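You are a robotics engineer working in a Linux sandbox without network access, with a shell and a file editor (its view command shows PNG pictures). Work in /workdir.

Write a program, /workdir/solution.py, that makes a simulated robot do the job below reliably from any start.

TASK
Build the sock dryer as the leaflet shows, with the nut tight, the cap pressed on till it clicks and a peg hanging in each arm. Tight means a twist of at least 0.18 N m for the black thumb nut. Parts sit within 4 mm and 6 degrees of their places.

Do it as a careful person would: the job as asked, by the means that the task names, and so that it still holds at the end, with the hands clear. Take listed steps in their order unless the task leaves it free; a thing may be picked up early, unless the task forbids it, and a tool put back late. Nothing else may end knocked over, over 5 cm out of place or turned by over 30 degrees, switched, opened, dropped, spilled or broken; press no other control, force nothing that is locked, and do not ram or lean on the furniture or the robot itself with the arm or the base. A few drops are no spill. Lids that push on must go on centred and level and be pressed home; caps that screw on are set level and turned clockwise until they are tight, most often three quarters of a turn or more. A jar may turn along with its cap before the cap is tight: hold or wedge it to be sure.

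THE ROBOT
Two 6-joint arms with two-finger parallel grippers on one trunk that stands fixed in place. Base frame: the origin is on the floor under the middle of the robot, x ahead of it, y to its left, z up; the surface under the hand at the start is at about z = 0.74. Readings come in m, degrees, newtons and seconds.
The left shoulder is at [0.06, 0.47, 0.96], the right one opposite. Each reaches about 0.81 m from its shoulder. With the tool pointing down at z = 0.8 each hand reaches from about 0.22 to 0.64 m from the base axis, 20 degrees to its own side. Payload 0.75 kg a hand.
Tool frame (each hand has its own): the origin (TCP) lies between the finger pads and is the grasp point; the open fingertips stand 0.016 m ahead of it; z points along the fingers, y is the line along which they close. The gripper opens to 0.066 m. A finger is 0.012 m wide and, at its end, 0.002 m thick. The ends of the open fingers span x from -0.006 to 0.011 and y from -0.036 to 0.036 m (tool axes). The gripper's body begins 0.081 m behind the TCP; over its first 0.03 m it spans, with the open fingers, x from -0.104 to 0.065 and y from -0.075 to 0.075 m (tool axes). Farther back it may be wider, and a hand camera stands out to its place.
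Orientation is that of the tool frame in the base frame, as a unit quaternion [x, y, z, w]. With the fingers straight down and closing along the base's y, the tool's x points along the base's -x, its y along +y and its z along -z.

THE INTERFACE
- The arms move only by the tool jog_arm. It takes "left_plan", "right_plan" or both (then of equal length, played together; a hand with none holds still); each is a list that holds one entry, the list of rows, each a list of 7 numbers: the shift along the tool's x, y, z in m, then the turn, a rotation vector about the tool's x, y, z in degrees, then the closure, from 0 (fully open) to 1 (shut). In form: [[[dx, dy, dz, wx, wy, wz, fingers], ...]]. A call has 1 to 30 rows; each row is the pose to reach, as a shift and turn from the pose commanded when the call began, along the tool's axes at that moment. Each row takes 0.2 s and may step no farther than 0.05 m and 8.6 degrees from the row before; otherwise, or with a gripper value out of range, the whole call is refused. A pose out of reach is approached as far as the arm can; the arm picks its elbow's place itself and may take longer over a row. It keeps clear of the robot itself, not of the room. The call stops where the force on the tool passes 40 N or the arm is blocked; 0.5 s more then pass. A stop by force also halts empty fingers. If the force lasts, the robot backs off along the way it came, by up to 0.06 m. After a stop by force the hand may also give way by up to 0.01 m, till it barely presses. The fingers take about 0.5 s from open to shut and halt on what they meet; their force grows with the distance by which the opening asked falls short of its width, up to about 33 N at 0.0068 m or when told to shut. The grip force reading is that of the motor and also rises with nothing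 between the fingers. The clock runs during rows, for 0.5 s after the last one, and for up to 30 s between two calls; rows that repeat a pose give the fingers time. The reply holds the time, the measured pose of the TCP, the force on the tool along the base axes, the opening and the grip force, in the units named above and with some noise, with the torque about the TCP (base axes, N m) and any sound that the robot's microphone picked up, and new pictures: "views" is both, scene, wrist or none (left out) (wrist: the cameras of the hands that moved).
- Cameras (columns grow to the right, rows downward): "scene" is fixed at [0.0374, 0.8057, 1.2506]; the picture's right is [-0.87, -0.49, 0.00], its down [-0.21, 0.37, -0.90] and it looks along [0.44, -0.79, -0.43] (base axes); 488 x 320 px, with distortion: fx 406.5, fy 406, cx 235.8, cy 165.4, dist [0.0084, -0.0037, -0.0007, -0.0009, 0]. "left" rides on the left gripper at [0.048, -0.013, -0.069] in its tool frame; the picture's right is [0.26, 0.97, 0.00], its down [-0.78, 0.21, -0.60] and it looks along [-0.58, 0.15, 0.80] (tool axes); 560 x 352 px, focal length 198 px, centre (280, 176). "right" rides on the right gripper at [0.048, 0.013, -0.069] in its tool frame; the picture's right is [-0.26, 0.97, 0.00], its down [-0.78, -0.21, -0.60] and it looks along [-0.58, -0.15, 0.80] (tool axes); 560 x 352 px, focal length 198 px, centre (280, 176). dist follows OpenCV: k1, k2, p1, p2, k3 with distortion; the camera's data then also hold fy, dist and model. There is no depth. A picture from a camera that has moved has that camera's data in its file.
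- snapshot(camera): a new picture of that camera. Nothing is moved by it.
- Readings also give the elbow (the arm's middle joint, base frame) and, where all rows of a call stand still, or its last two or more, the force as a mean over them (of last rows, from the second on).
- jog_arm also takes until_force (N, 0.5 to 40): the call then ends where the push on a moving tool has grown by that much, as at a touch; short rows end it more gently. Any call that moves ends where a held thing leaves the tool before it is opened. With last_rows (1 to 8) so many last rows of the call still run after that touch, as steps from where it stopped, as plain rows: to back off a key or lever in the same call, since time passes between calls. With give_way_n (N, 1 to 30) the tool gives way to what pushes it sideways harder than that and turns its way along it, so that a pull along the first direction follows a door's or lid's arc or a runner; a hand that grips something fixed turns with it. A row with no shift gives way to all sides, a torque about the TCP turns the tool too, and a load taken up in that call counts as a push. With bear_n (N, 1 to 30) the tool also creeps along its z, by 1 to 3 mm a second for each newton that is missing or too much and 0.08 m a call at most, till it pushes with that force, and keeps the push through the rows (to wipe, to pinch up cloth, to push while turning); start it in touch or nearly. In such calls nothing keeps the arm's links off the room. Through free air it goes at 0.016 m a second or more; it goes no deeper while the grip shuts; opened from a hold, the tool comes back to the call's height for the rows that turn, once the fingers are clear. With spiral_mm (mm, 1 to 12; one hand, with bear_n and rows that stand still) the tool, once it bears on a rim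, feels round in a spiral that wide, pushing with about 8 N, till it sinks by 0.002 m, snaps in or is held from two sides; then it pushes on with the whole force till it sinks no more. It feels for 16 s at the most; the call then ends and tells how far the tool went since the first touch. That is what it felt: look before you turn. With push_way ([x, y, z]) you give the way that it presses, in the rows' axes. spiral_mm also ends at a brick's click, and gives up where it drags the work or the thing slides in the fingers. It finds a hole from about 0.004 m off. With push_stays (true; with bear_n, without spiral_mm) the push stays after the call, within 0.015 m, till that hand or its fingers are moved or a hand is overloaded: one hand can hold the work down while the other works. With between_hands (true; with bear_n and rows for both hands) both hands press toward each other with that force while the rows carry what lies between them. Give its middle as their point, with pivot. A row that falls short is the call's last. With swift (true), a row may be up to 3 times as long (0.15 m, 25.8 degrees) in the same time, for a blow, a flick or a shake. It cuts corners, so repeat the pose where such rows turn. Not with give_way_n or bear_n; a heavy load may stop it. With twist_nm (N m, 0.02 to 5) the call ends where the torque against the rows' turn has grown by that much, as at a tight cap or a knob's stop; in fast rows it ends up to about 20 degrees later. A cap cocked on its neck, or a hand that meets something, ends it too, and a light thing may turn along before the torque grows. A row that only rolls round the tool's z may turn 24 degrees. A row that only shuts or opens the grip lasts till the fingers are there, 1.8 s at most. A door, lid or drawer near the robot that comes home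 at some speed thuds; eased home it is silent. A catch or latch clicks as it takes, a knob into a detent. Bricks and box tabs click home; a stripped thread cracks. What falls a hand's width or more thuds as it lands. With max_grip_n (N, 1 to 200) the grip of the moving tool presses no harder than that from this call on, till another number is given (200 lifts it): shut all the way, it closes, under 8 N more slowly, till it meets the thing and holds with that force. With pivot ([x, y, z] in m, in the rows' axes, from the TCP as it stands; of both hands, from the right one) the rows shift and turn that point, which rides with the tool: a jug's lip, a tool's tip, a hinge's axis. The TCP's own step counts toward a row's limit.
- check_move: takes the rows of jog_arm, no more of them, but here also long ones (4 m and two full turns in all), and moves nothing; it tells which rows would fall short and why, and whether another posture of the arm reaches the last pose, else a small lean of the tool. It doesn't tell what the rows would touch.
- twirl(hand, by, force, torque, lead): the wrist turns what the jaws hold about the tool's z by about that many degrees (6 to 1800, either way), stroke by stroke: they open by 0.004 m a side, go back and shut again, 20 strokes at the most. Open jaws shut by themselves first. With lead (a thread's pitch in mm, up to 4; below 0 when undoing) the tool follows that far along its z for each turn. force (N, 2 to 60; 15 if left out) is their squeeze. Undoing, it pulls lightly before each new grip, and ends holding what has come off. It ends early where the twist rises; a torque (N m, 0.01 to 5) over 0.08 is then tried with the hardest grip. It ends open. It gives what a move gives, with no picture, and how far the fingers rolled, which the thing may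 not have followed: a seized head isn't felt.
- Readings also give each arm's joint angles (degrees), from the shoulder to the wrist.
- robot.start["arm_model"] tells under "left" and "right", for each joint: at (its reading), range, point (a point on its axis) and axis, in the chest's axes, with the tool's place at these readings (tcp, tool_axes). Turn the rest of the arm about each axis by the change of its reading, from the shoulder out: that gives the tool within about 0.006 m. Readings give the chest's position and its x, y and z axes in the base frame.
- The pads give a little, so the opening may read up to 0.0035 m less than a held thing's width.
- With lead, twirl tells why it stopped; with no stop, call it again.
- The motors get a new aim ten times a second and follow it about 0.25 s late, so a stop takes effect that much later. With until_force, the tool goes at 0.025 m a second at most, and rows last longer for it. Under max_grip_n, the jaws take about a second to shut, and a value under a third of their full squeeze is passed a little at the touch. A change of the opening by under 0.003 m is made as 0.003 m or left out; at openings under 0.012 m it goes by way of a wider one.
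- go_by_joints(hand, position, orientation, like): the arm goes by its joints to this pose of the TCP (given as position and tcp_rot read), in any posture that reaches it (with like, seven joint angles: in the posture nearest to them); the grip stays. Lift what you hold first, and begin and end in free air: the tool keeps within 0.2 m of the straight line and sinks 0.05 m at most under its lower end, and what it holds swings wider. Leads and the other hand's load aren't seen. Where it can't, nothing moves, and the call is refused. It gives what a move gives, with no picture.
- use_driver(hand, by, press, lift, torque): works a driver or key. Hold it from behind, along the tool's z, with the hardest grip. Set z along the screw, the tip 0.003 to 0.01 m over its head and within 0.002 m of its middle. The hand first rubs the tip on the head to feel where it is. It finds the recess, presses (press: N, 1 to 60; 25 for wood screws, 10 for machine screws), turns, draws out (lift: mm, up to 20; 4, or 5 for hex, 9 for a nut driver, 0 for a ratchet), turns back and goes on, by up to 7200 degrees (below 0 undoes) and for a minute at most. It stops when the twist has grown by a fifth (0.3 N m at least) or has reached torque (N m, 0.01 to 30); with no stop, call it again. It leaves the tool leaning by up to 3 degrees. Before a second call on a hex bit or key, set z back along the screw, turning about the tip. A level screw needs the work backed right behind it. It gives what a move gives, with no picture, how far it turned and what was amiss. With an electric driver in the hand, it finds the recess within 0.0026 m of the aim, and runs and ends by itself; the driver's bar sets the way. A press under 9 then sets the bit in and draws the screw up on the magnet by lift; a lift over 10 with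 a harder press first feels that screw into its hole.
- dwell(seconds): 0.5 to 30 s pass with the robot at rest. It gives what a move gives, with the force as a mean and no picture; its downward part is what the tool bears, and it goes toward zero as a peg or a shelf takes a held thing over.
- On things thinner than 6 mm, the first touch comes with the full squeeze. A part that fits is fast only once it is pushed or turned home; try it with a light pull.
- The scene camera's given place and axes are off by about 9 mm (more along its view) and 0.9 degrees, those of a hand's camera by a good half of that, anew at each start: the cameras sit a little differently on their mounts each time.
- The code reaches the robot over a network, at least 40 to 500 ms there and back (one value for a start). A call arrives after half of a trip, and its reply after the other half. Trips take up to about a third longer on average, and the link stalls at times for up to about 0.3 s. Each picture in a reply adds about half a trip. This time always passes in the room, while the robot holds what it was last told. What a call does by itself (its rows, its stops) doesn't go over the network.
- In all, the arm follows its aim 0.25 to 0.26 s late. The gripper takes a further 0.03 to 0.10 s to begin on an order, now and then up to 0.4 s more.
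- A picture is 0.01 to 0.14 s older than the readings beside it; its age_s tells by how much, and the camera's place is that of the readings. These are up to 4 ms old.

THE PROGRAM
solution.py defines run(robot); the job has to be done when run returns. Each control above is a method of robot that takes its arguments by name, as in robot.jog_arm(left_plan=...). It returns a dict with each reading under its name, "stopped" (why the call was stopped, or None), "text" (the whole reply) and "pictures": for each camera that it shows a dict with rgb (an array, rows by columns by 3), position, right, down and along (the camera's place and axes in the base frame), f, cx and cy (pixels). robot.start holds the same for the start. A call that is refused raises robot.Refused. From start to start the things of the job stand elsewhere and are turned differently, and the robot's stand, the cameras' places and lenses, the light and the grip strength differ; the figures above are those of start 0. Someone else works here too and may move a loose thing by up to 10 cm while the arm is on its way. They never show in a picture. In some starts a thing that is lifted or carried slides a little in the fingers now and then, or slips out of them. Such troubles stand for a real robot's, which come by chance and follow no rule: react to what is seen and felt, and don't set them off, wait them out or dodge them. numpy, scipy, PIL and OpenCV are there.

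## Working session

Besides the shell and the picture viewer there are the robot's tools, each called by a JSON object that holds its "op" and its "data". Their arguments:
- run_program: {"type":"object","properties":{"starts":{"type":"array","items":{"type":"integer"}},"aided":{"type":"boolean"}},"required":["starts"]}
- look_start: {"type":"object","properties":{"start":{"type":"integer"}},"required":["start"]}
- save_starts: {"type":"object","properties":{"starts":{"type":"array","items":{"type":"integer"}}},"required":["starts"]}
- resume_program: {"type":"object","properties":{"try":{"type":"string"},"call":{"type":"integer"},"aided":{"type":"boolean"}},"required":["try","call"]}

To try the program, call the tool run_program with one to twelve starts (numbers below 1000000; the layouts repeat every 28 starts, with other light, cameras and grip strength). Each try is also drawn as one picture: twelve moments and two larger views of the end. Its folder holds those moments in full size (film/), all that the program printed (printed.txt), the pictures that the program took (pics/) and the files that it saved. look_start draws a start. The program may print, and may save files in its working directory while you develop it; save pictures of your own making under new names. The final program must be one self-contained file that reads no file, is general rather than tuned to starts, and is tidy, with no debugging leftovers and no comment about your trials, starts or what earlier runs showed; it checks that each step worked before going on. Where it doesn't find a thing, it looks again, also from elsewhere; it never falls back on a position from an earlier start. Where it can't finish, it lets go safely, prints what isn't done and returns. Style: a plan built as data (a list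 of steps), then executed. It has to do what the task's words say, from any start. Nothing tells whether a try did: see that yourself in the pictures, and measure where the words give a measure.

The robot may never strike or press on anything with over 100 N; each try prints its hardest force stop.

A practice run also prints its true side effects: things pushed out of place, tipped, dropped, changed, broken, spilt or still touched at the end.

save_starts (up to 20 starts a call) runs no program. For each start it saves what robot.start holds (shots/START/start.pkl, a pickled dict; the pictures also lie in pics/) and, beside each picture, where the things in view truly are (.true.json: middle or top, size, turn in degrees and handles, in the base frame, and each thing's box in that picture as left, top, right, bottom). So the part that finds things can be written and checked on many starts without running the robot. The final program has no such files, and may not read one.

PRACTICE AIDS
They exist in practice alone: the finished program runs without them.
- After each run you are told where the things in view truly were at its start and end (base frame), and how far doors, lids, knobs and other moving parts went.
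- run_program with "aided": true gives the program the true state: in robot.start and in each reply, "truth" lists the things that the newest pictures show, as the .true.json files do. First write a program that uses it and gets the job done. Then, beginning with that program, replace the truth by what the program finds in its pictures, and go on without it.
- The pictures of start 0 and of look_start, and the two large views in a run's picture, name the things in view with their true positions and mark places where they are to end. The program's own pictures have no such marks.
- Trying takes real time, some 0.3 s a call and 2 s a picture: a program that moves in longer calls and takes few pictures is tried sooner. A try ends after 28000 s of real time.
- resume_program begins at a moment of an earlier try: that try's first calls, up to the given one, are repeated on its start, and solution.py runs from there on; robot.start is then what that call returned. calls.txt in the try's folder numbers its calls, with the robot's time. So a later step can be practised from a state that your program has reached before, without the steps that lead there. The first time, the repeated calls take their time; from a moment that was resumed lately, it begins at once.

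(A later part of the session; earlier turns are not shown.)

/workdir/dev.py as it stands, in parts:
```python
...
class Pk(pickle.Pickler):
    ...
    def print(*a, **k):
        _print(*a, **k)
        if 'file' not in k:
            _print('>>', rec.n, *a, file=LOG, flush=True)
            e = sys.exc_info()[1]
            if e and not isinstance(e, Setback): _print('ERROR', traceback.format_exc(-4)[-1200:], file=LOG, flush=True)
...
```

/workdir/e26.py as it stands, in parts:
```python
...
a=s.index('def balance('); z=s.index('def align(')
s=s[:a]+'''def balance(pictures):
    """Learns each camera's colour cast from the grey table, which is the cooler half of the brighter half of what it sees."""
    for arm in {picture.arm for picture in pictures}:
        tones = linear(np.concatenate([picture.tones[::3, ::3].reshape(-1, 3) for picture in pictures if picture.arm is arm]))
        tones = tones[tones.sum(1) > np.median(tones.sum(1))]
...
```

{"op": "run_program", "data": {"starts": [170,171,172,173,174,175,176,177], "aided": false}}

```text
start 170: the program ran to its end; ended at 2879 s after 1626 calls; force stops 0; side effects: none; picture: runs/038_start170/film.png
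truly, at the start (base frame, m): peg dish middle [0.303, 0.344, 0.77], turned -128.0 degrees; mast sleeve middle [0.424, 0.193, 0.77], turned 121.0 degrees; mast sleeve middle [0.657, 0.163, 0.752], turned -98.0 degrees; dryer hub middle [0.506, -0.338, 0.761], turned 176.0 degrees; dryer arm middle [0.525, 0.364, 0.752], turned 82.0 degrees; hanging peg middle [0.561, -0.255, 0.789], turned -90.0 degrees; dryer arm middle [0.534, 0.279, 0.768], turned 0.0 degrees; hanging peg middle [0.561, -0.302, 0.789], turned -90.0 degrees; dryer arm middle [0.534, 0.233, 0.768], turned 0.0 degrees; dryer arm middle [0.436, 0.328, 0.754], turned 96.0 degrees; hanging peg middle [0.561, -0.396, 0.789], turned -90.0 degrees; dryer arm middle [0.534, 0.141, 0.768], turned 0.0 degrees; hanging peg middle [0.561, -0.443, 0.789], turned -90.0 degrees; dryer arm middle [0.534, 0.095, 0.768], turned 0.0 degrees; hanging peg middle [0.561, -0.49, 0.789], turned -90.0 degrees; clamp disc middle [0.436, -0.38, 0.753], turned -90.0 degrees
truly, at the end (base frame, m): peg dish middle [0.484, -0.083, 0.79], turned -8.0 degrees; mast sleeve middle [0.484, -0.083, 0.832], turned 71.0 degrees; mast sleeve middle [0.484, -0.082, 0.874], turned -10.0 degrees; dryer hub middle [0.485, -0.083, 0.907], turned -94.0 degrees; dryer arm middle [0.547, -0.051, 0.917], turned 27.0 degrees; hanging peg middle [0.383, -0.132, 0.915], turned 65.0 degrees; dryer arm middle [0.489, -0.012, 0.917], turned 87.0 degrees; hanging peg middle [0.578, -0.144, 0.916], turned -54.0 degrees; dryer arm middle [0.48, -0.152, 0.917], turned -94.0 degrees; hanging peg middle [0.392, -0.02, 0.915], turned -36.0 degrees; dryer arm middle [0.543, -0.121, 0.917], turned -33.0 degrees; hanging peg middle [0.585, -0.031, 0.915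], turned -96.0 degrees; dryer arm middle [0.426, -0.043, 0.917], turned 146.0 degrees; hanging peg middle [0.491, 0.029, 0.915], turned -152.0 degrees; dryer arm middle [0.421, -0.113, 0.917], turned -154.0 degrees; hanging peg middle [0.478, -0.194, 0.916], turned 170.0 degrees
peg 1: the peg has shifted in the hand
peg 3: the peg has shifted in the hand
The sock dryer is built.

start 171: the program ran to its end; ended at 3324 s after 1731 calls; force stops 0; side effects: none; picture: runs/038_start171/film.png
truly, at the start (base frame, m): peg dish middle [0.441, 0.383, 0.77], turned 44.0 degrees; mast sleeve middle [0.496, 0.261, 0.77], turned 65.0 degrees; mast sleeve middle [0.711, 0.348, 0.752], turned -100.0 degrees; dryer hub middle [0.5, -0.218, 0.761], turned 47.0 degrees; dryer arm middle [0.574, 0.427, 0.752], turned -151.0 degrees; hanging peg middle [0.611, -0.205, 0.789], turned -90.0 degrees; dryer arm middle [0.584, 0.329, 0.768], turned 0.0 degrees; hanging peg middle [0.611, -0.252, 0.789], turned -90.0 degrees; dryer arm middle [0.584, 0.283, 0.768], turned 0.0 degrees; hanging peg middle [0.611, -0.299, 0.789], turned -90.0 degrees; dryer arm middle [0.374, 0.219, 0.757], turned -61.0 degrees; hanging peg middle [0.611, -0.346, 0.789], turned -90.0 degrees; dryer arm middle [0.584, 0.191, 0.768], turned 0.0 degrees; hanging peg middle [0.611, -0.393, 0.789], turned -90.0 degrees; dryer arm middle [0.584, 0.145, 0.768], turned 0.0 degrees; hanging peg middle [0.611, -0.44, 0.789], turned -90.0 degrees
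truly, at the end (base frame, m): peg dish middle [0.536, -0.039, 0.79], turned -42.0 degrees; mast sleeve middle [0.536, -0.039, 0.832], turned 1.0 degrees; mast sleeve middle [0.536, -0.039, 0.874], turned 11.0 degrees; dryer hub middle [0.536, -0.039, 0.907], turned 140.0 degrees; dryer arm middle [0.588, -0.085, 0.917], turned -42.0 degrees; hanging peg middle [0.451, 0.035, 0.915], turned -101.0 degrees; dryer arm middle [0.548, 0.03, 0.917], turned 80.0 degrees; hanging peg middle [0.641, 0.0, 0.916], turned -37.0 degrees; dryer arm middle [0.522, -0.108, 0.917], turned -102.0 degrees; hanging peg middle [0.514, -0.148, 0.915], turned -82.0 degrees; dryer arm middle [0.602, -0.015, 0.917], turned 20.0 degrees; hanging peg middle [0.621, -0.114, 0.916], turned -162.0 degrees; dryer arm middle [0.483, 0.007, 0.917], turned 139.0 degrees; hanging peg middle [0.43, -0.075, 0.915], turned -44.0 degrees; dryer arm middle [0.469, -0.062, 0.917], turned -161.0 degrees; hanging peg middle [0.555, 0.072, 0.915], turned -119.0 degrees
arm 2: the arm has shifted in the hand
The sock dryer is built.

start 172: the program ran to its end; ended at 4750 s after 2295 calls; force stops 0; side effects: none; picture: runs/038_start172/film.png
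truly, at the start (base frame, m): peg dish middle [0.338, 0.26, 0.77], turned -111.0 degrees; mast sleeve middle [0.433, 0.247, 0.77], turned -167.0 degrees; mast sleeve middle [0.675, 0.093, 0.761], turned -171.0 degrees; dryer hub middle [0.396, -0.25, 0.761], turned 31.0 degrees; dryer arm middle [0.49, 0.363, 0.754], turned -30.0 degrees; hanging peg middle [0.561, -0.255, 0.789], turned -90.0 degrees; dryer arm middle [0.534, 0.279, 0.768], turned 0.0 degrees; hanging peg middle [0.561, -0.302, 0.789], turned -90.0 degrees; dryer arm middle [0.534, 0.233, 0.768], turned 0.0 degrees; hanging peg middle [0.561, -0.349, 0.789], turned -90.0 degrees; dryer arm middle [0.534, 0.187, 0.768], turned 0.0 degrees; hanging peg middle [0.561, -0.396, 0.789], turned -90.0 degrees; dryer arm middle [0.659, 0.194, 0.748], turned 109.0 degrees; hanging peg middle [0.561, -0.443, 0.789], turned -90.0 degrees; dryer arm middle [0.534, 0.095, 0.768], turned 0.0 degrees; hanging peg middle [0.561, -0.49, 0.789], turned -90.0 degrees
truly, at the end (base frame, m): peg dish middle [0.469, -0.09, 0.79], turned 166.0 degrees; mast sleeve middle [0.469, -0.09, 0.832], turned -22.0 degrees; mast sleeve middle [0.469, -0.09, 0.874], turned -159.0 degrees; dryer hub middle [0.469, -0.09, 0.907], turned -52.0 degrees; dryer arm middle [0.505, 0.004, 0.775], turned -122.0 degrees; hanging peg middle [0.56, -0.259, 0.789], turned -90.0 degrees; dryer arm middle [0.533, 0.275, 0.768], turned 0.0 degrees; hanging peg middle [0.56, -0.306, 0.789], turned -90.0 degrees; dryer arm middle [0.542, 0.231, 0.768], turned -4.0 degrees; hanging peg middle [0.56, -0.353, 0.789], turned -90.0 degrees; dryer arm middle [0.533, 0.183, 0.768], turned 0.0 degrees; hanging peg middle [0.56, -0.4, 0.789], turned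 -90.0 degrees; dryer arm middle [0.659, 0.194, 0.748], turned 109.0 degrees; hanging peg middle [0.56, -0.447, 0.789], turned -90.0 degrees; dryer arm middle [0.342, 0.043, 0.758], turned 143.0 degrees; hanging peg middle [0.56, -0.494, 0.789], turned -90.0 degrees
lower sleeve: the sleeve slipped out of the left hand
arm 1: the arm is not seen in its seat
arm 1: the right arm was stopped
arm 1: the arm does not go in
arm 1: the arm does not go in
arm 1: the arm does not go in
arm 1: the arm does not go in
arm 1: the arm does not go in
arm 1: the arm does not go in
arm 1: the arm does not go in
arm 1: the arm does not go in
arm 1: the arm does not go in
arm 1: the arm does not go in
arm 1: the arm does not go in
arm 1: the arm does not go in
arm 1: the arm does not go in
arm 1: the arm does not go in
arm 1: the arm does not go in
arm 1: the arm does not go in
arm 1: the arm does not go in
arm 1: the arm does not go in
Not done: arm 1, arm 2, arm 3, arm 4, arm 5, arm 6, disc, nut, tighten the nut, cap, peg 1, peg 2, peg 3, peg 4, peg 5, peg 6, leave the board in its place
clear the hands: the arm needs a new grip

start 173: the program ran to its end; ended at 2661 s after 1570 calls; force stops 0; side effects: none; picture: runs/038_start173/film.png
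truly, at the start (base frame, m): peg dish middle [0.394, 0.371, 0.77], turned 174.0 degrees; mast sleeve middle [0.322, 0.279, 0.77], turned 1.0 degrees; mast sleeve middle [0.619, 0.346, 0.77], turned -87.0 degrees; dryer hub middle [0.436, -0.207, 0.761], turned 159.0 degrees; dryer arm middle [0.534, 0.375, 0.768], turned 0.0 degrees; hanging peg middle [0.561, -0.205, 0.789], turned -90.0 degrees; dryer arm middle [0.534, 0.329, 0.768], turned 0.0 degrees; hanging peg middle [0.561, -0.252, 0.789], turned -90.0 degrees; dryer arm middle [0.534, 0.283, 0.768], turned 0.0 degrees; hanging peg middle [0.561, -0.299, 0.789], turned -90.0 degrees; dryer arm middle [0.534, 0.237, 0.768], turned 0.0 degrees; hanging peg middle [0.561, -0.346, 0.789], turned -90.0 degrees; dryer arm middle [0.534, 0.191, 0.768], turned 0.0 degrees; hanging peg middle [0.561, -0.393, 0.789], turned -90.0 degrees; dryer arm middle [0.645, 0.21, 0.748], turned -101.0 degrees; hanging peg middle [0.561, -0.44, 0.789], turned -90.0 degrees
truly, at the end (base frame, m): peg dish middle [0.483, -0.041, 0.79], turned -139.0 degrees; mast sleeve middle [0.484, -0.042, 0.832], turned -158.0 degrees; mast sleeve middle [0.483, -0.041, 0.874], turned 174.0 degrees; dryer hub middle [0.484, -0.041, 0.907], turned -100.0 degrees; dryer arm middle [0.55, -0.017, 0.917], turned 20.0 degrees; hanging peg middle [0.503, 0.07, 0.915], turned -137.0 degrees; dryer arm middle [0.495, 0.028, 0.917], turned 81.0 degrees; hanging peg middle [0.589, -0.003, 0.915], turned -21.0 degrees; dryer arm middle [0.472, -0.11, 0.917], turned -100.0 degrees; hanging peg middle [0.397, 0.029, 0.915], turned 15.0 degrees; dryer arm middle [0.43, 0.004, 0.917], turned 141.0 degrees; hanging peg middle [0.571, -0.114, 0.916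], turned 177.0 degrees; dryer arm middle [0.538, -0.086, 0.917], turned -40.0 degrees; hanging peg middle [0.465, -0.15, 0.916], turned 158.0 degrees; dryer arm middle [0.418, -0.065, 0.917], turned -159.0 degrees; hanging peg middle [0.379, -0.081, 0.916], turned -119.0 degrees
arm 6: the left arm cannot reach that far
cap: the cap needs a new grip
peg 1: the right arm was stopped
The sock dryer is built.

start 174: the program ran to its end; ended at 2662 s after 1582 calls; force stops 0; side effects: none; picture: runs/038_start174/film.png
truly, at the start (base frame, m): peg dish middle [0.39, 0.245, 0.77], turned 90.0 degrees; mast sleeve middle [0.303, 0.184, 0.77], turned 73.0 degrees; mast sleeve middle [0.318, 0.116, 0.77], turned -72.0 degrees; dryer hub middle [0.343, -0.249, 0.761], turned 178.0 degrees; dryer arm middle [0.538, 0.372, 0.752], turned -26.0 degrees; hanging peg middle [0.561, -0.255, 0.789], turned -90.0 degrees; dryer arm middle [0.534, 0.279, 0.768], turned 0.0 degrees; hanging peg middle [0.561, -0.302, 0.789], turned -90.0 degrees; dryer arm middle [0.534, 0.233, 0.768], turned 0.0 degrees; dryer arm middle [0.534, 0.187, 0.768], turned 0.0 degrees; hanging peg middle [0.561, -0.396, 0.789], turned -90.0 degrees; dryer arm middle [0.653, 0.1, 0.752], turned 146.0 degrees; hanging peg middle [0.561, -0.443, 0.789], turned -90.0 degrees; dryer arm middle [0.534, 0.095, 0.768], turned 0.0 degrees; hanging peg middle [0.561, -0.49, 0.789], turned -90.0 degrees; clamp disc middle [0.476, -0.387, 0.753], turned -156.0 degrees
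truly, at the end (base frame, m): peg dish middle [0.484, -0.084, 0.79], turned 116.0 degrees; mast sleeve middle [0.484, -0.084, 0.874], turned 18.0 degrees; mast sleeve middle [0.484, -0.083, 0.832], turned -79.0 degrees; dryer hub middle [0.484, -0.083, 0.907], turned -32.0 degrees; dryer arm middle [0.546, -0.051, 0.919], turned 28.0 degrees; hanging peg middle [0.388, -0.023, 0.915], turned -134.0 degrees; dryer arm middle [0.48, -0.153, 0.917], turned -93.0 degrees; hanging peg middle [0.384, -0.134, 0.915], turned -74.0 degrees; dryer arm middle [0.421, -0.115, 0.917], turned -153.0 degrees; hanging peg middle [0.576, -0.143, 0.916], turned -173.0 degrees; dryer arm middle [0.542, -0.121, 0.917], turned -33.0 degrees; hanging peg middle [0.582, -0.032, 0.918], turned -112.0 degrees; dryer arm middle [0.486, -0.013, 0.917], turned 88.0 degrees; hanging peg middle [0.479, -0.195, 0.915], turned -55.0 degrees; dryer arm middle [0.424, -0.045, 0.917], turned 148.0 degrees; hanging peg middle [0.487, 0.028, 0.915], turned -72.0 degrees
The sock dryer is built.

start 175: the program ran to its end; ended at 4192 s after 2136 calls; force stops 2, the hardest at 51 N; side effects: none; picture: runs/038_start175/film.png
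truly, at the start (base frame, m): peg dish middle [0.324, 0.323, 0.77], turned 152.0 degrees; mast sleeve middle [0.297, 0.474, 0.761], turned 63.0 degrees; mast sleeve middle [0.61, 0.297, 0.761], turned 2.0 degrees; dryer hub middle [0.443, -0.241, 0.761], turned -107.0 degrees; dryer arm middle [0.484, 0.425, 0.768], turned 0.0 degrees; hanging peg middle [0.511, -0.155, 0.789], turned -90.0 degrees; dryer arm middle [0.456, 0.497, 0.749], turned 1.0 degrees; hanging peg middle [0.511, -0.202, 0.789], turned -90.0 degrees; dryer arm middle [0.484, 0.333, 0.768], turned 0.0 degrees; hanging peg middle [0.511, -0.249, 0.789], turned -90.0 degrees; dryer arm middle [0.484, 0.287, 0.768], turned 0.0 degrees; hanging peg middle [0.511, -0.296, 0.789], turned -90.0 degrees; dryer arm middle [0.484, 0.241, 0.768], turned 0.0 degrees; hanging peg middle [0.511, -0.343, 0.789], turned -90.0 degrees; dryer arm middle [0.594, 0.206, 0.749], turned -82.0 degrees; hanging peg middle [0.511, -0.39, 0.789], turned -90.0 degrees
truly, at the end (base frame, m): peg dish middle [0.429, 0.014, 0.79], turned -54.0 degrees; mast sleeve middle [0.43, 0.015, 0.874], turned -71.0 degrees; mast sleeve middle [0.43, 0.015, 0.832], turned 13.0 degrees; dryer hub middle [0.429, 0.015, 0.907], turned -10.0 degrees; dryer arm middle [0.405, 0.081, 0.915], turned 110.0 degrees; hanging peg middle [0.511, -0.155, 0.789], turned -90.0 degrees; dryer arm middle [0.453, -0.052, 0.915], turned -70.0 degrees; hanging peg middle [0.511, -0.202, 0.789], turned -90.0 degrees; dryer arm middle [0.498, 0.002, 0.915], turned -10.0 degrees; hanging peg middle [0.511, -0.249, 0.789], turned -90.0 degrees; dryer arm middle [0.384, -0.039, 0.914], turned -130.0 degrees; hanging peg middle [0.511, -0.296, 0.789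], turned -90.0 degrees; dryer arm middle [0.475, 0.068, 0.915], turned 50.0 degrees; hanging peg middle [0.511, -0.343, 0.789], turned -90.0 degrees; dryer arm middle [0.36, 0.027, 0.915], turned 170.0 degrees; hanging peg middle [0.511, -0.39, 0.789], turned -90.0 degrees
arm 6: the left arm cannot reach that far
arm 6: the left arm cannot reach that far
arm 6: no arm can be taken
arm 6: no arm can be taken
arm 6: no arm can be taken
arm 6: no arm can be taken
arm 6: no arm can be taken
arm 6: the arm is not where it was
arm 6: no arm can be taken
arm 6: no arm can be taken
arm 6: the right arm was stopped
arm 6: no arm can be taken
arm 6: the right arm was stopped
arm 6: no arm can be taken
arm 6: no arm can be taken
arm 6: no arm can be taken
arm 6: no arm can be taken
arm 6: no arm can be taken
arm 6: no arm can be taken
arm 6: no arm can be taken
Not done: arm 6, disc, nut, tighten the nut, cap, peg 1, peg 2, peg 3, peg 4, peg 5, peg 6, leave the board in its place

start 176: the program ran to its end; ended at 3531 s after 1712 calls; force stops 0; side effects: none; picture: runs/038_start176/film.png
truly, at the start (base frame, m): peg dish middle [0.34, 0.186, 0.77], turned 92.0 degrees; mast sleeve middle [0.294, 0.286, 0.77], turned -39.0 degrees; mast sleeve middle [0.338, 0.093, 0.77], turned 129.0 degrees; dryer hub middle [0.459, -0.253, 0.761], turned -50.0 degrees; dryer arm middle [0.545, 0.371, 0.752], turned 51.0 degrees; hanging peg middle [0.561, -0.255, 0.789], turned -90.0 degrees; dryer arm middle [0.463, 0.354, 0.752], turned 91.0 degrees; hanging peg middle [0.561, -0.302, 0.789], turned -90.0 degrees; dryer arm middle [0.534, 0.233, 0.768], turned 0.0 degrees; hanging peg middle [0.561, -0.349, 0.789], turned -90.0 degrees; dryer arm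 middle [0.534, 0.187, 0.768], turned 0.0 degrees; hanging peg middle [0.561, -0.396, 0.789], turned -90.0 degrees; dryer arm middle [0.64, 0.089, 0.748], turned -90.0 degrees; hanging peg middle [0.561, -0.443, 0.789], turned -90.0 degrees; dryer arm middle [0.534, 0.095, 0.768], turned 0.0 degrees; hanging peg middle [0.561, -0.49, 0.789], turned -90.0 degrees
truly, at the end (base frame, m): peg dish middle [0.486, -0.079, 0.79], turned -18.0 degrees; mast sleeve middle [0.486, -0.08, 0.832], turned -141.0 degrees; mast sleeve middle [0.486, -0.079, 0.874], turned 107.0 degrees; dryer hub middle [0.486, -0.079, 0.907], turned -92.0 degrees; dryer arm middle [0.483, -0.149, 0.917], turned -92.0 degrees; hanging peg middle [0.388, -0.131, 0.916], turned 167.0 degrees; dryer arm middle [0.548, -0.047, 0.917], turned 28.0 degrees; hanging peg middle [0.483, -0.191, 0.916], turned -117.0 degrees; dryer arm middle [0.545, -0.117, 0.917], turned -32.0 degrees; hanging peg middle [0.392, -0.019, 0.915], turned -34.0 degrees; dryer arm middle [0.488, -0.009, 0.917], turned 89.0 degrees; hanging peg middle [0.488, 0.032, 0.915], turned -132.0 degrees; dryer arm middle [0.424, -0.112, 0.917], turned -152.0 degrees; hanging peg middle [0.58, -0.139, 0.915], turned 5.0 degrees; dryer arm middle [0.427, -0.042, 0.917], turned 148.0 degrees; hanging peg middle [0.584, -0.027, 0.915], turned 26.0 degrees
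arm 3: the arm is not where it was
arm 3: the left arm cannot reach that far
cap: the cap needs a new grip
peg 6: something holds the right hand off the peg
peg 6: the peg has shifted in the hand
The sock dryer is built.

start 177: the program ran to its end; ended at 2784 s after 1617 calls; force stops 0; side effects: none; picture: runs/038_start177/film.png
truly, at the start (base frame, m): peg dish middle [0.368, 0.379, 0.767], turned -178.0 degrees; mast sleeve middle [0.384, 0.198, 0.77], turned -60.0 degrees; mast sleeve middle [0.355, 0.133, 0.77], turned 179.0 degrees; dryer hub middle [0.362, -0.362, 0.761], turned -94.0 degrees; dryer arm middle [0.448, 0.35, 0.752], turned -86.0 degrees; hanging peg middle [0.561, -0.255, 0.789], turned -90.0 degrees; dryer arm middle [0.534, 0.279, 0.768], turned 0.0 degrees; hanging peg middle [0.561, -0.302, 0.789], turned -90.0 degrees; dryer arm middle [0.383, 0.251, 0.757], turned -171.0 degrees; hanging peg middle [0.561, -0.349, 0.789], turned -90.0 degrees; dryer arm middle [0.534, 0.187, 0.768], turned 0.0 degrees; hanging peg middle [0.561, -0.396, 0.789], turned -90.0 degrees; dryer arm middle [0.652, 0.177, 0.748], turned 106.0 degrees; hanging peg middle [0.561, -0.443, 0.789], turned -90.0 degrees; dryer arm middle [0.534, 0.095, 0.768], turned 0.0 degrees; hanging peg middle [0.561, -0.49, 0.789], turned -90.0 degrees
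truly, at the end (base frame, m): peg dish middle [0.484, -0.082, 0.79], turned 53.0 degrees; mast sleeve middle [0.484, -0.082, 0.874], turned -131.0 degrees; mast sleeve middle [0.484, -0.083, 0.832], turned -151.0 degrees; dryer hub middle [0.484, -0.082, 0.907], turned 88.0 degrees; dryer arm middle [0.543, -0.12, 0.917], turned -33.0 degrees; hanging peg middle [0.385, -0.135, 0.916], turned -73.0 degrees; dryer arm middle [0.481, -0.152, 0.917], turned -93.0 degrees; hanging peg middle [0.579, -0.142, 0.915], turned -111.0 degrees; dryer arm middle [0.546, -0.049, 0.917], turned 28.0 degrees; hanging peg middle [0.389, -0.023, 0.916], turned -72.0 degrees; dryer arm middle [0.425, -0.045, 0.917], turned 148.0 degrees; hanging peg middle [0.479, -0.193, 0.915], turned 53.0 degrees; dryer arm middle [0.487, -0.012, 0.917], turned 88.0 degrees; hanging peg middle [0.583, -0.029, 0.915], turned -91.0 degrees; dryer arm middle [0.422, -0.115, 0.917], turned -152.0 degrees; hanging peg middle [0.489, 0.03, 0.915], turned 48.0 degrees
arm 4: the arm needs a new grip
arm 5: the arm has shifted in the hand
The sock dryer is built.
```

```bash
cd /workdir; sort -k2 -n /tmp/mem.txt | tail -1; ls runs/038_start172 runs/038_start172/pics | head -30; ls runs/038_start172/pics | wc -l; head -3 runs/038_start172/calls.txt | cut -c1-300; wc -l runs/038_start17[25]/calls.txt
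```

```text
bash: line 425: setsid: command not found
runs/038_start172:
calls.txt
film
film.png
pics
printed.txt
solution.py

runs/038_start172/pics:
000_left.json
000_left.png
000_right.json
000_right.png
000_scene.json
000_scene.png
009_left.json
009_left.png
013_left.json
013_left.png
016_left.json
016_left.png
021_left.json
021_left.png
025_left.json
025_left.png
030_right.json
030_right.png
033_right.json
033_right.png
037_right.json
838
1 0.8 s go_by_joints
2 1.8 s jog_arm
3 2.6 s go_by_joints
 2295 runs/038_start172/calls.txt
 2136 runs/038_start175/calls.txt
 4431 total
```

View /workdir/runs/038_start172/film.png

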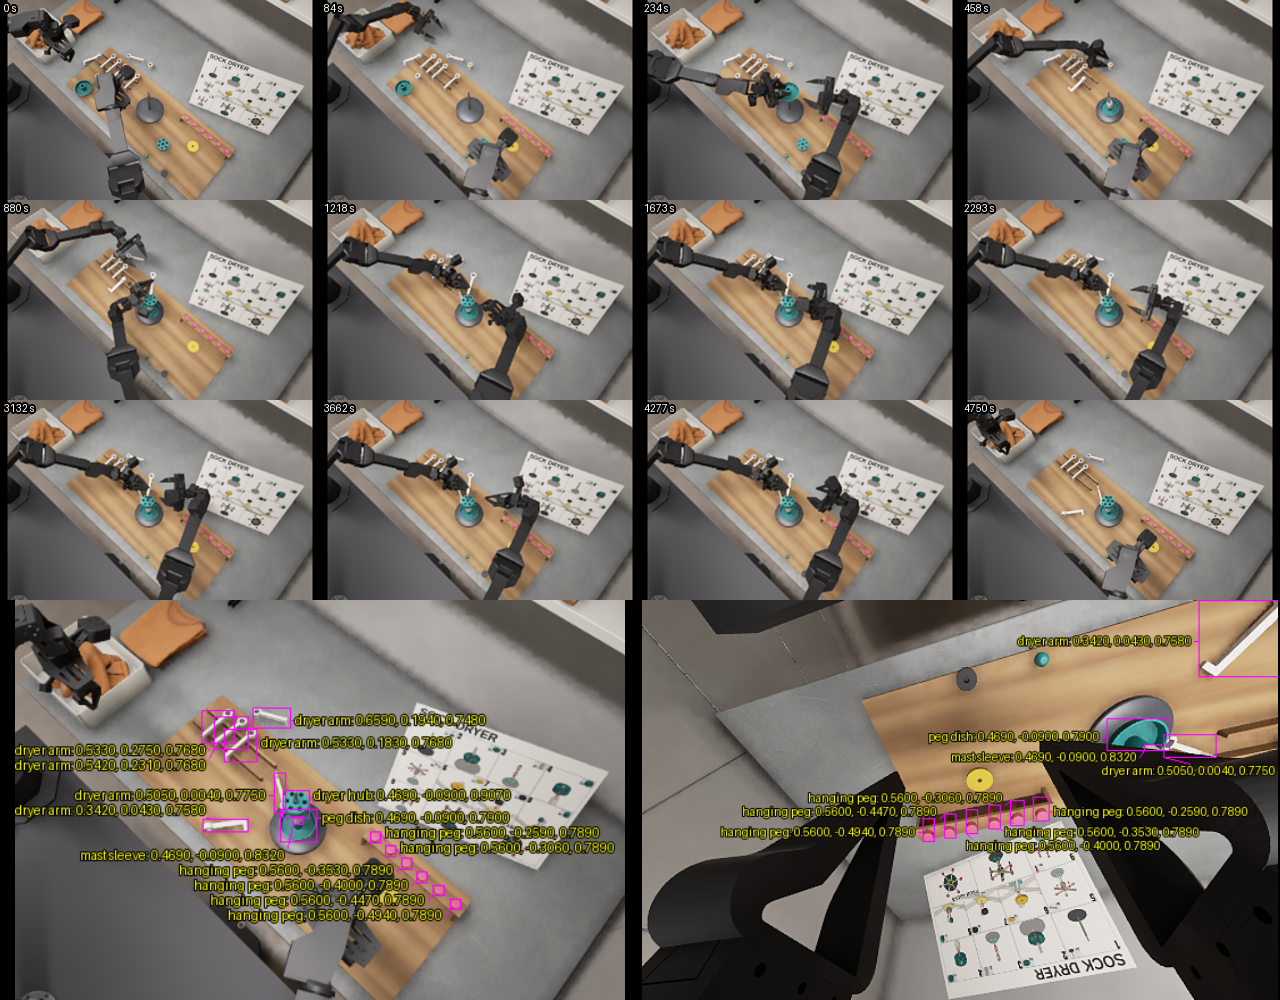

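View /workdir/runs/038_start175/film.png

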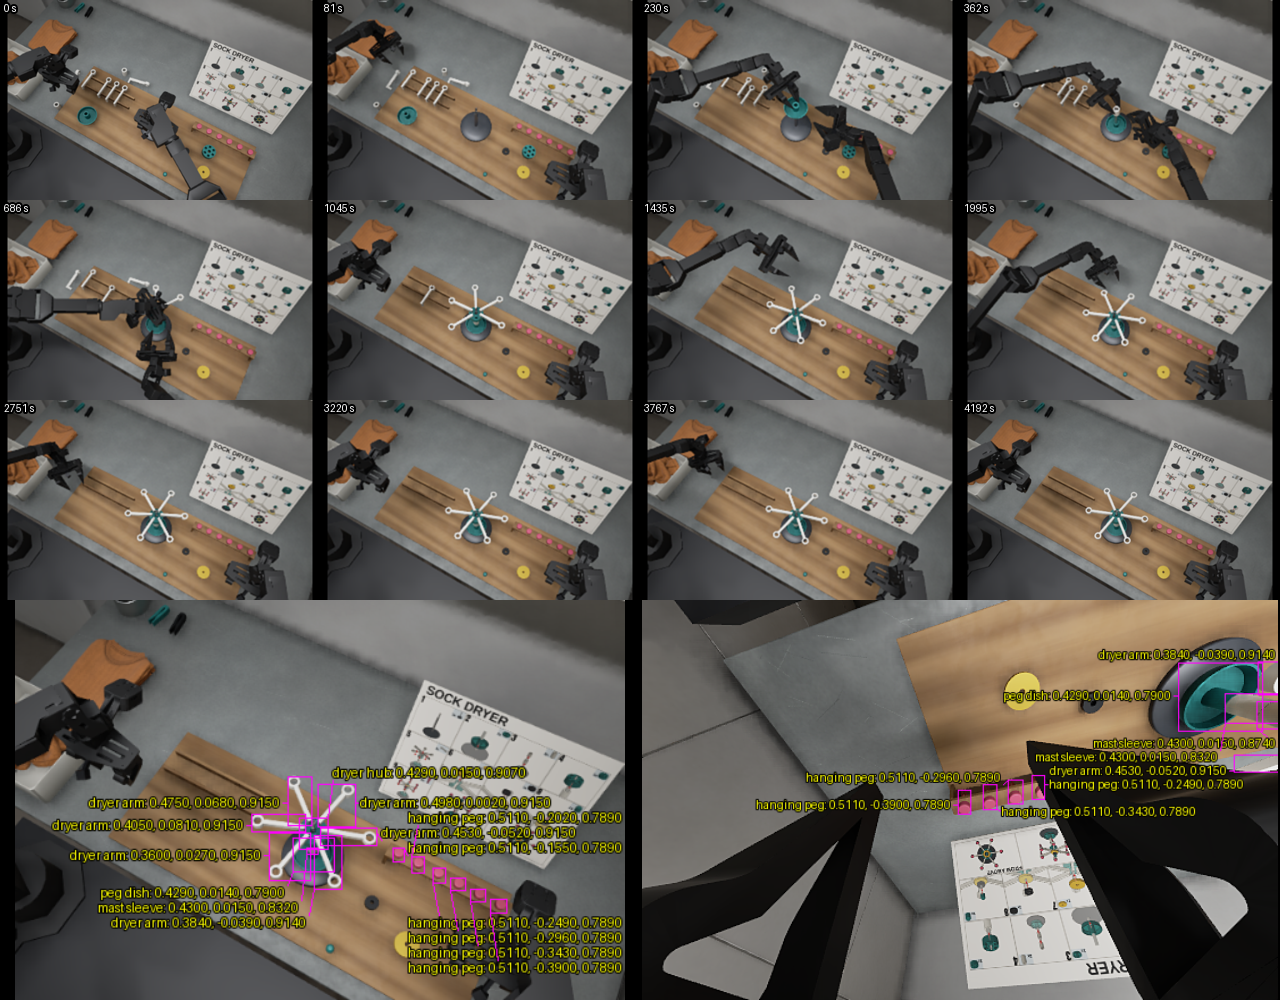

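```bash
cd /workdir/runs/038_start172; awk '$2>600 && $2<960 && /snapshot/' calls.txt | tr '\n' ';'; cat pics/$(ls pics | grep json | sed -n 60p) | tr -d ' \n' | cut -c1-600; cd /workdir; python3 - <<'E'
import cv2,glob,numpy as np,os
t={int(l.split()[0]):float(l.split()[1]) for l in open('runs/038_start172/calls.txt')}
fs=sorted(glob.glob('runs/038_start172/pics/*.png'),key=lambda f:int(os.path.basename(f).split('_')[0]))
fs=[f for f in fs if 690<t.get(int(os.path.basename(f).split('_')[0]),0)<900]
print(len(fs))
ims=[]
for f in fs[-30:]:
    im=cv2.resize(cv2.imread(f),(392,246),interpolation=cv2.INTER_AREA); n=int(os.path.basename(f).split('_')[0]); cv2.putText(im,f'{os.path.basename(f)[:-4]} {t[n]:.0f}',(4,16),0,.55,(0,255,255),2); ims.append(im)
ims+=[0*ims[0]]*(-len(ims)%5); cv2.imwrite('v/a.png',np.vstack([np.hstack(ims[i:i+5]) for i in range(0,len(ims),5)]))
E
```

```text
374 622.9 s snapshot;375 623.0 s snapshot;379 627.8 s snapshot;380 628.0 s snapshot;386 649.0 s snapshot;398 674.2 s snapshot;401 681.9 s snapshot;402 682.0 s snapshot;412 695.5 s snapshot;413 695.6 s snapshot;420 719.9 s snapshot;424 732.6 s snapshot;425 732.7 s snapshot;430 737.7 s snapshot;431 737.9 s snapshot;437 745.0 s snapshot;438 745.2 s snapshot;444 751.9 s snapshot;445 752.0 s snapshot;451 757.3 s snapshot;452 757.5 s snapshot;458 763.6 s snapshot;459 763.7 s snapshot;477 816.4 s snapshot;481 829.0 s snapshot;482 829.1 s snapshot;488 836.8 s snapshot;489 836.9 s snapshot;495 844.0 s snapshot;496 844.1 s snapshot;502 851.2 s snapshot;503 851.4 s snapshot;509 858.3 s snapshot;510 858.4 s snapshot;514 871.5 s snapshot;517 880.5 s snapshot;518 880.6 s snapshot;{"position":[0.4393,0.0025,0.9572],"right":[-0.2113,-0.0662,-0.9752],"down":[0.5459,0.8196,-0.174],"along":[0.8108,-0.5692,-0.137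],"f":197.7,"cx":280.0,"cy":176.0,"age_s":0.026}
25
```

View /workdir/v/a.png

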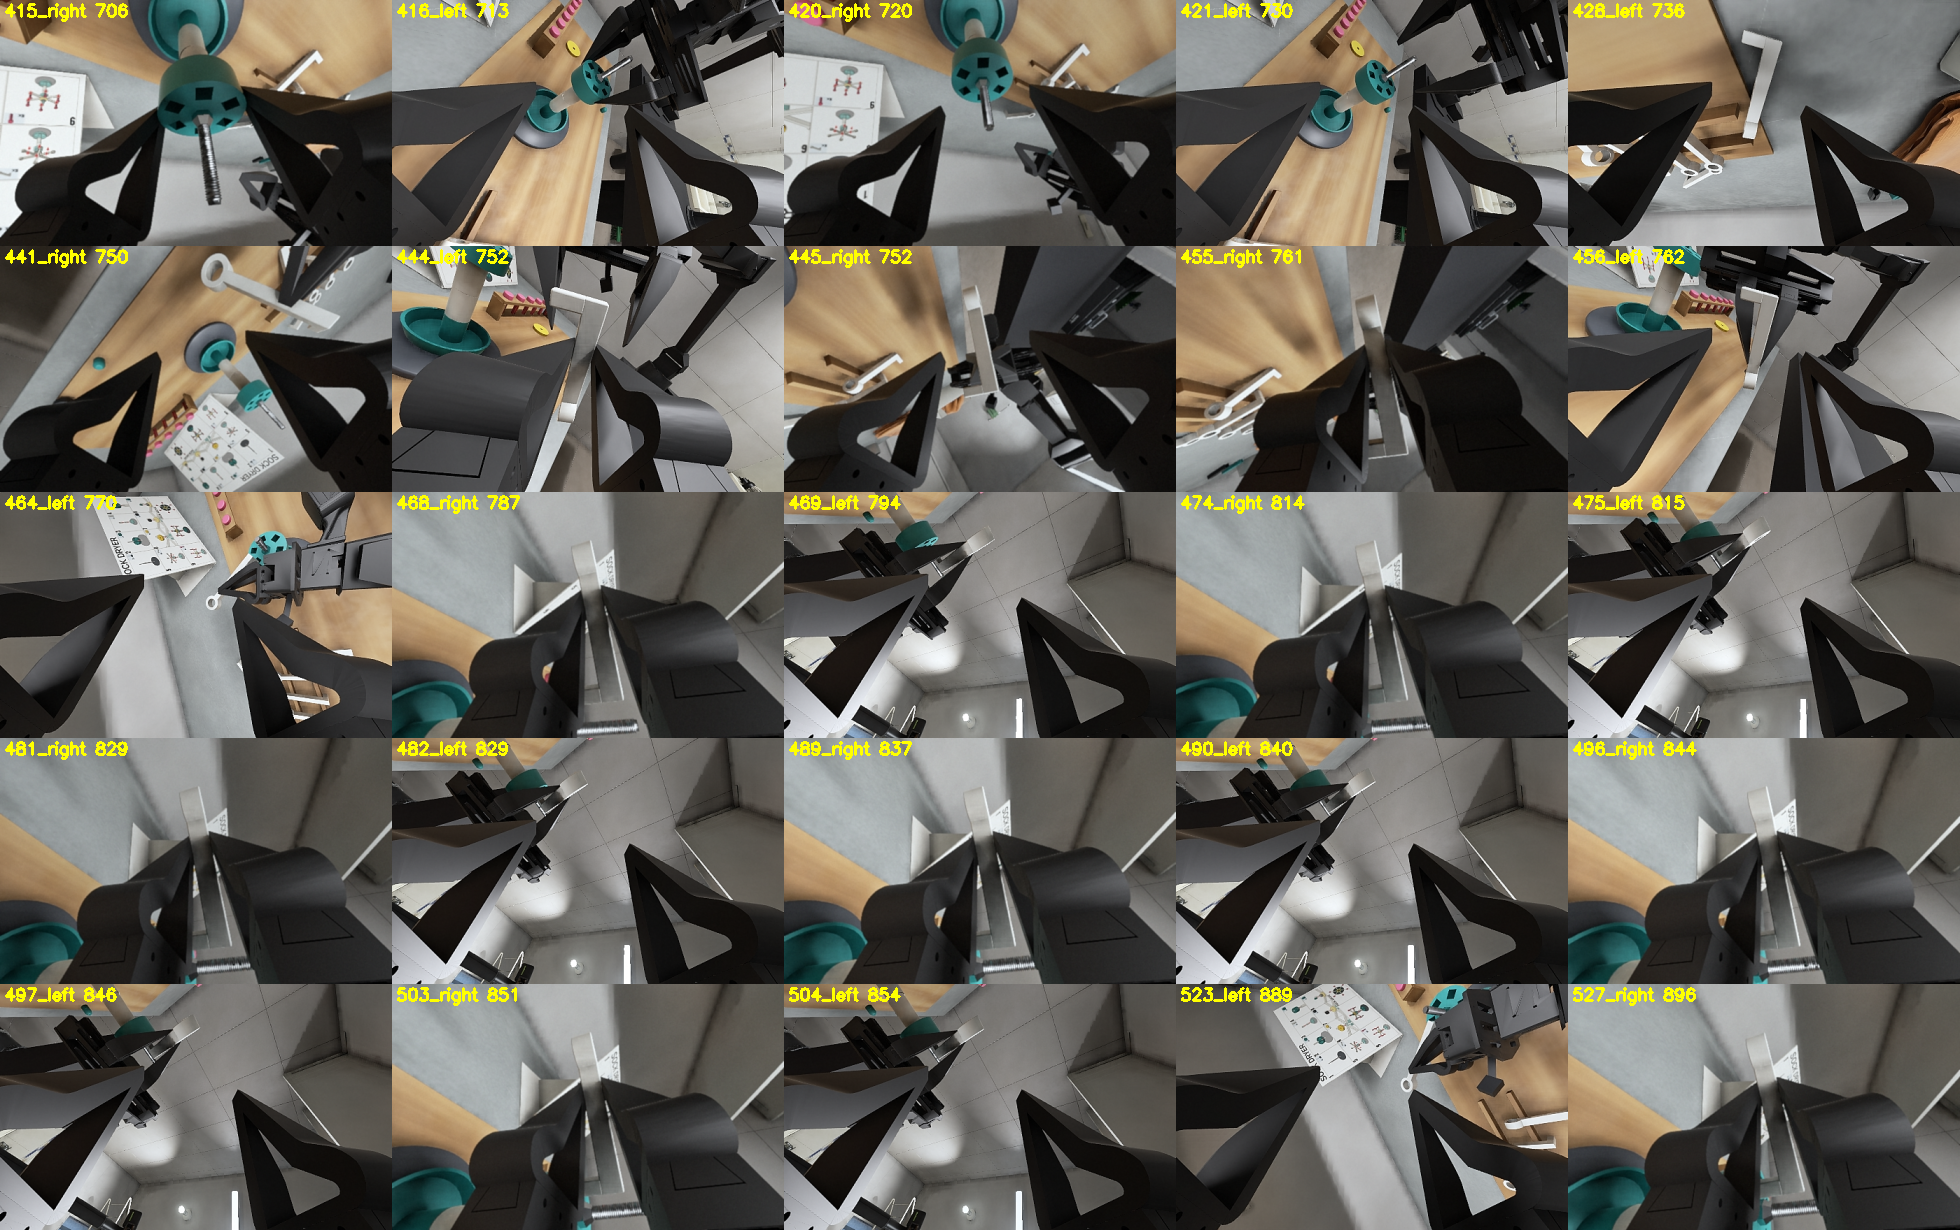

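```bash
cd /workdir; python3 - <<'E'
import cv2,glob,numpy as np,os
fs=sorted(glob.glob('runs/038_start172/pics/*.png'),key=lambda f:int(os.path.basename(f).split('_')[0]))
fs=[f for f in fs if 527<int(os.path.basename(f).split('_')[0])][:35]
ims=[]
for f in fs:
    im=cv2.resize(cv2.imread(f),(392,246),interpolation=cv2.INTER_AREA); cv2.putText(im,f'{os.path.basename(f)[:-4]}',(4,16),0,.55,(0,255,255),2); ims.append(im)
ims+=[0*ims[0]]*(-len(ims)%5); cv2.imwrite('v/a.png',np.vstack([np.hstack(ims[i:i+5]) for i in range(0,len(ims),5)]))
E
```

```text
(no output)
```

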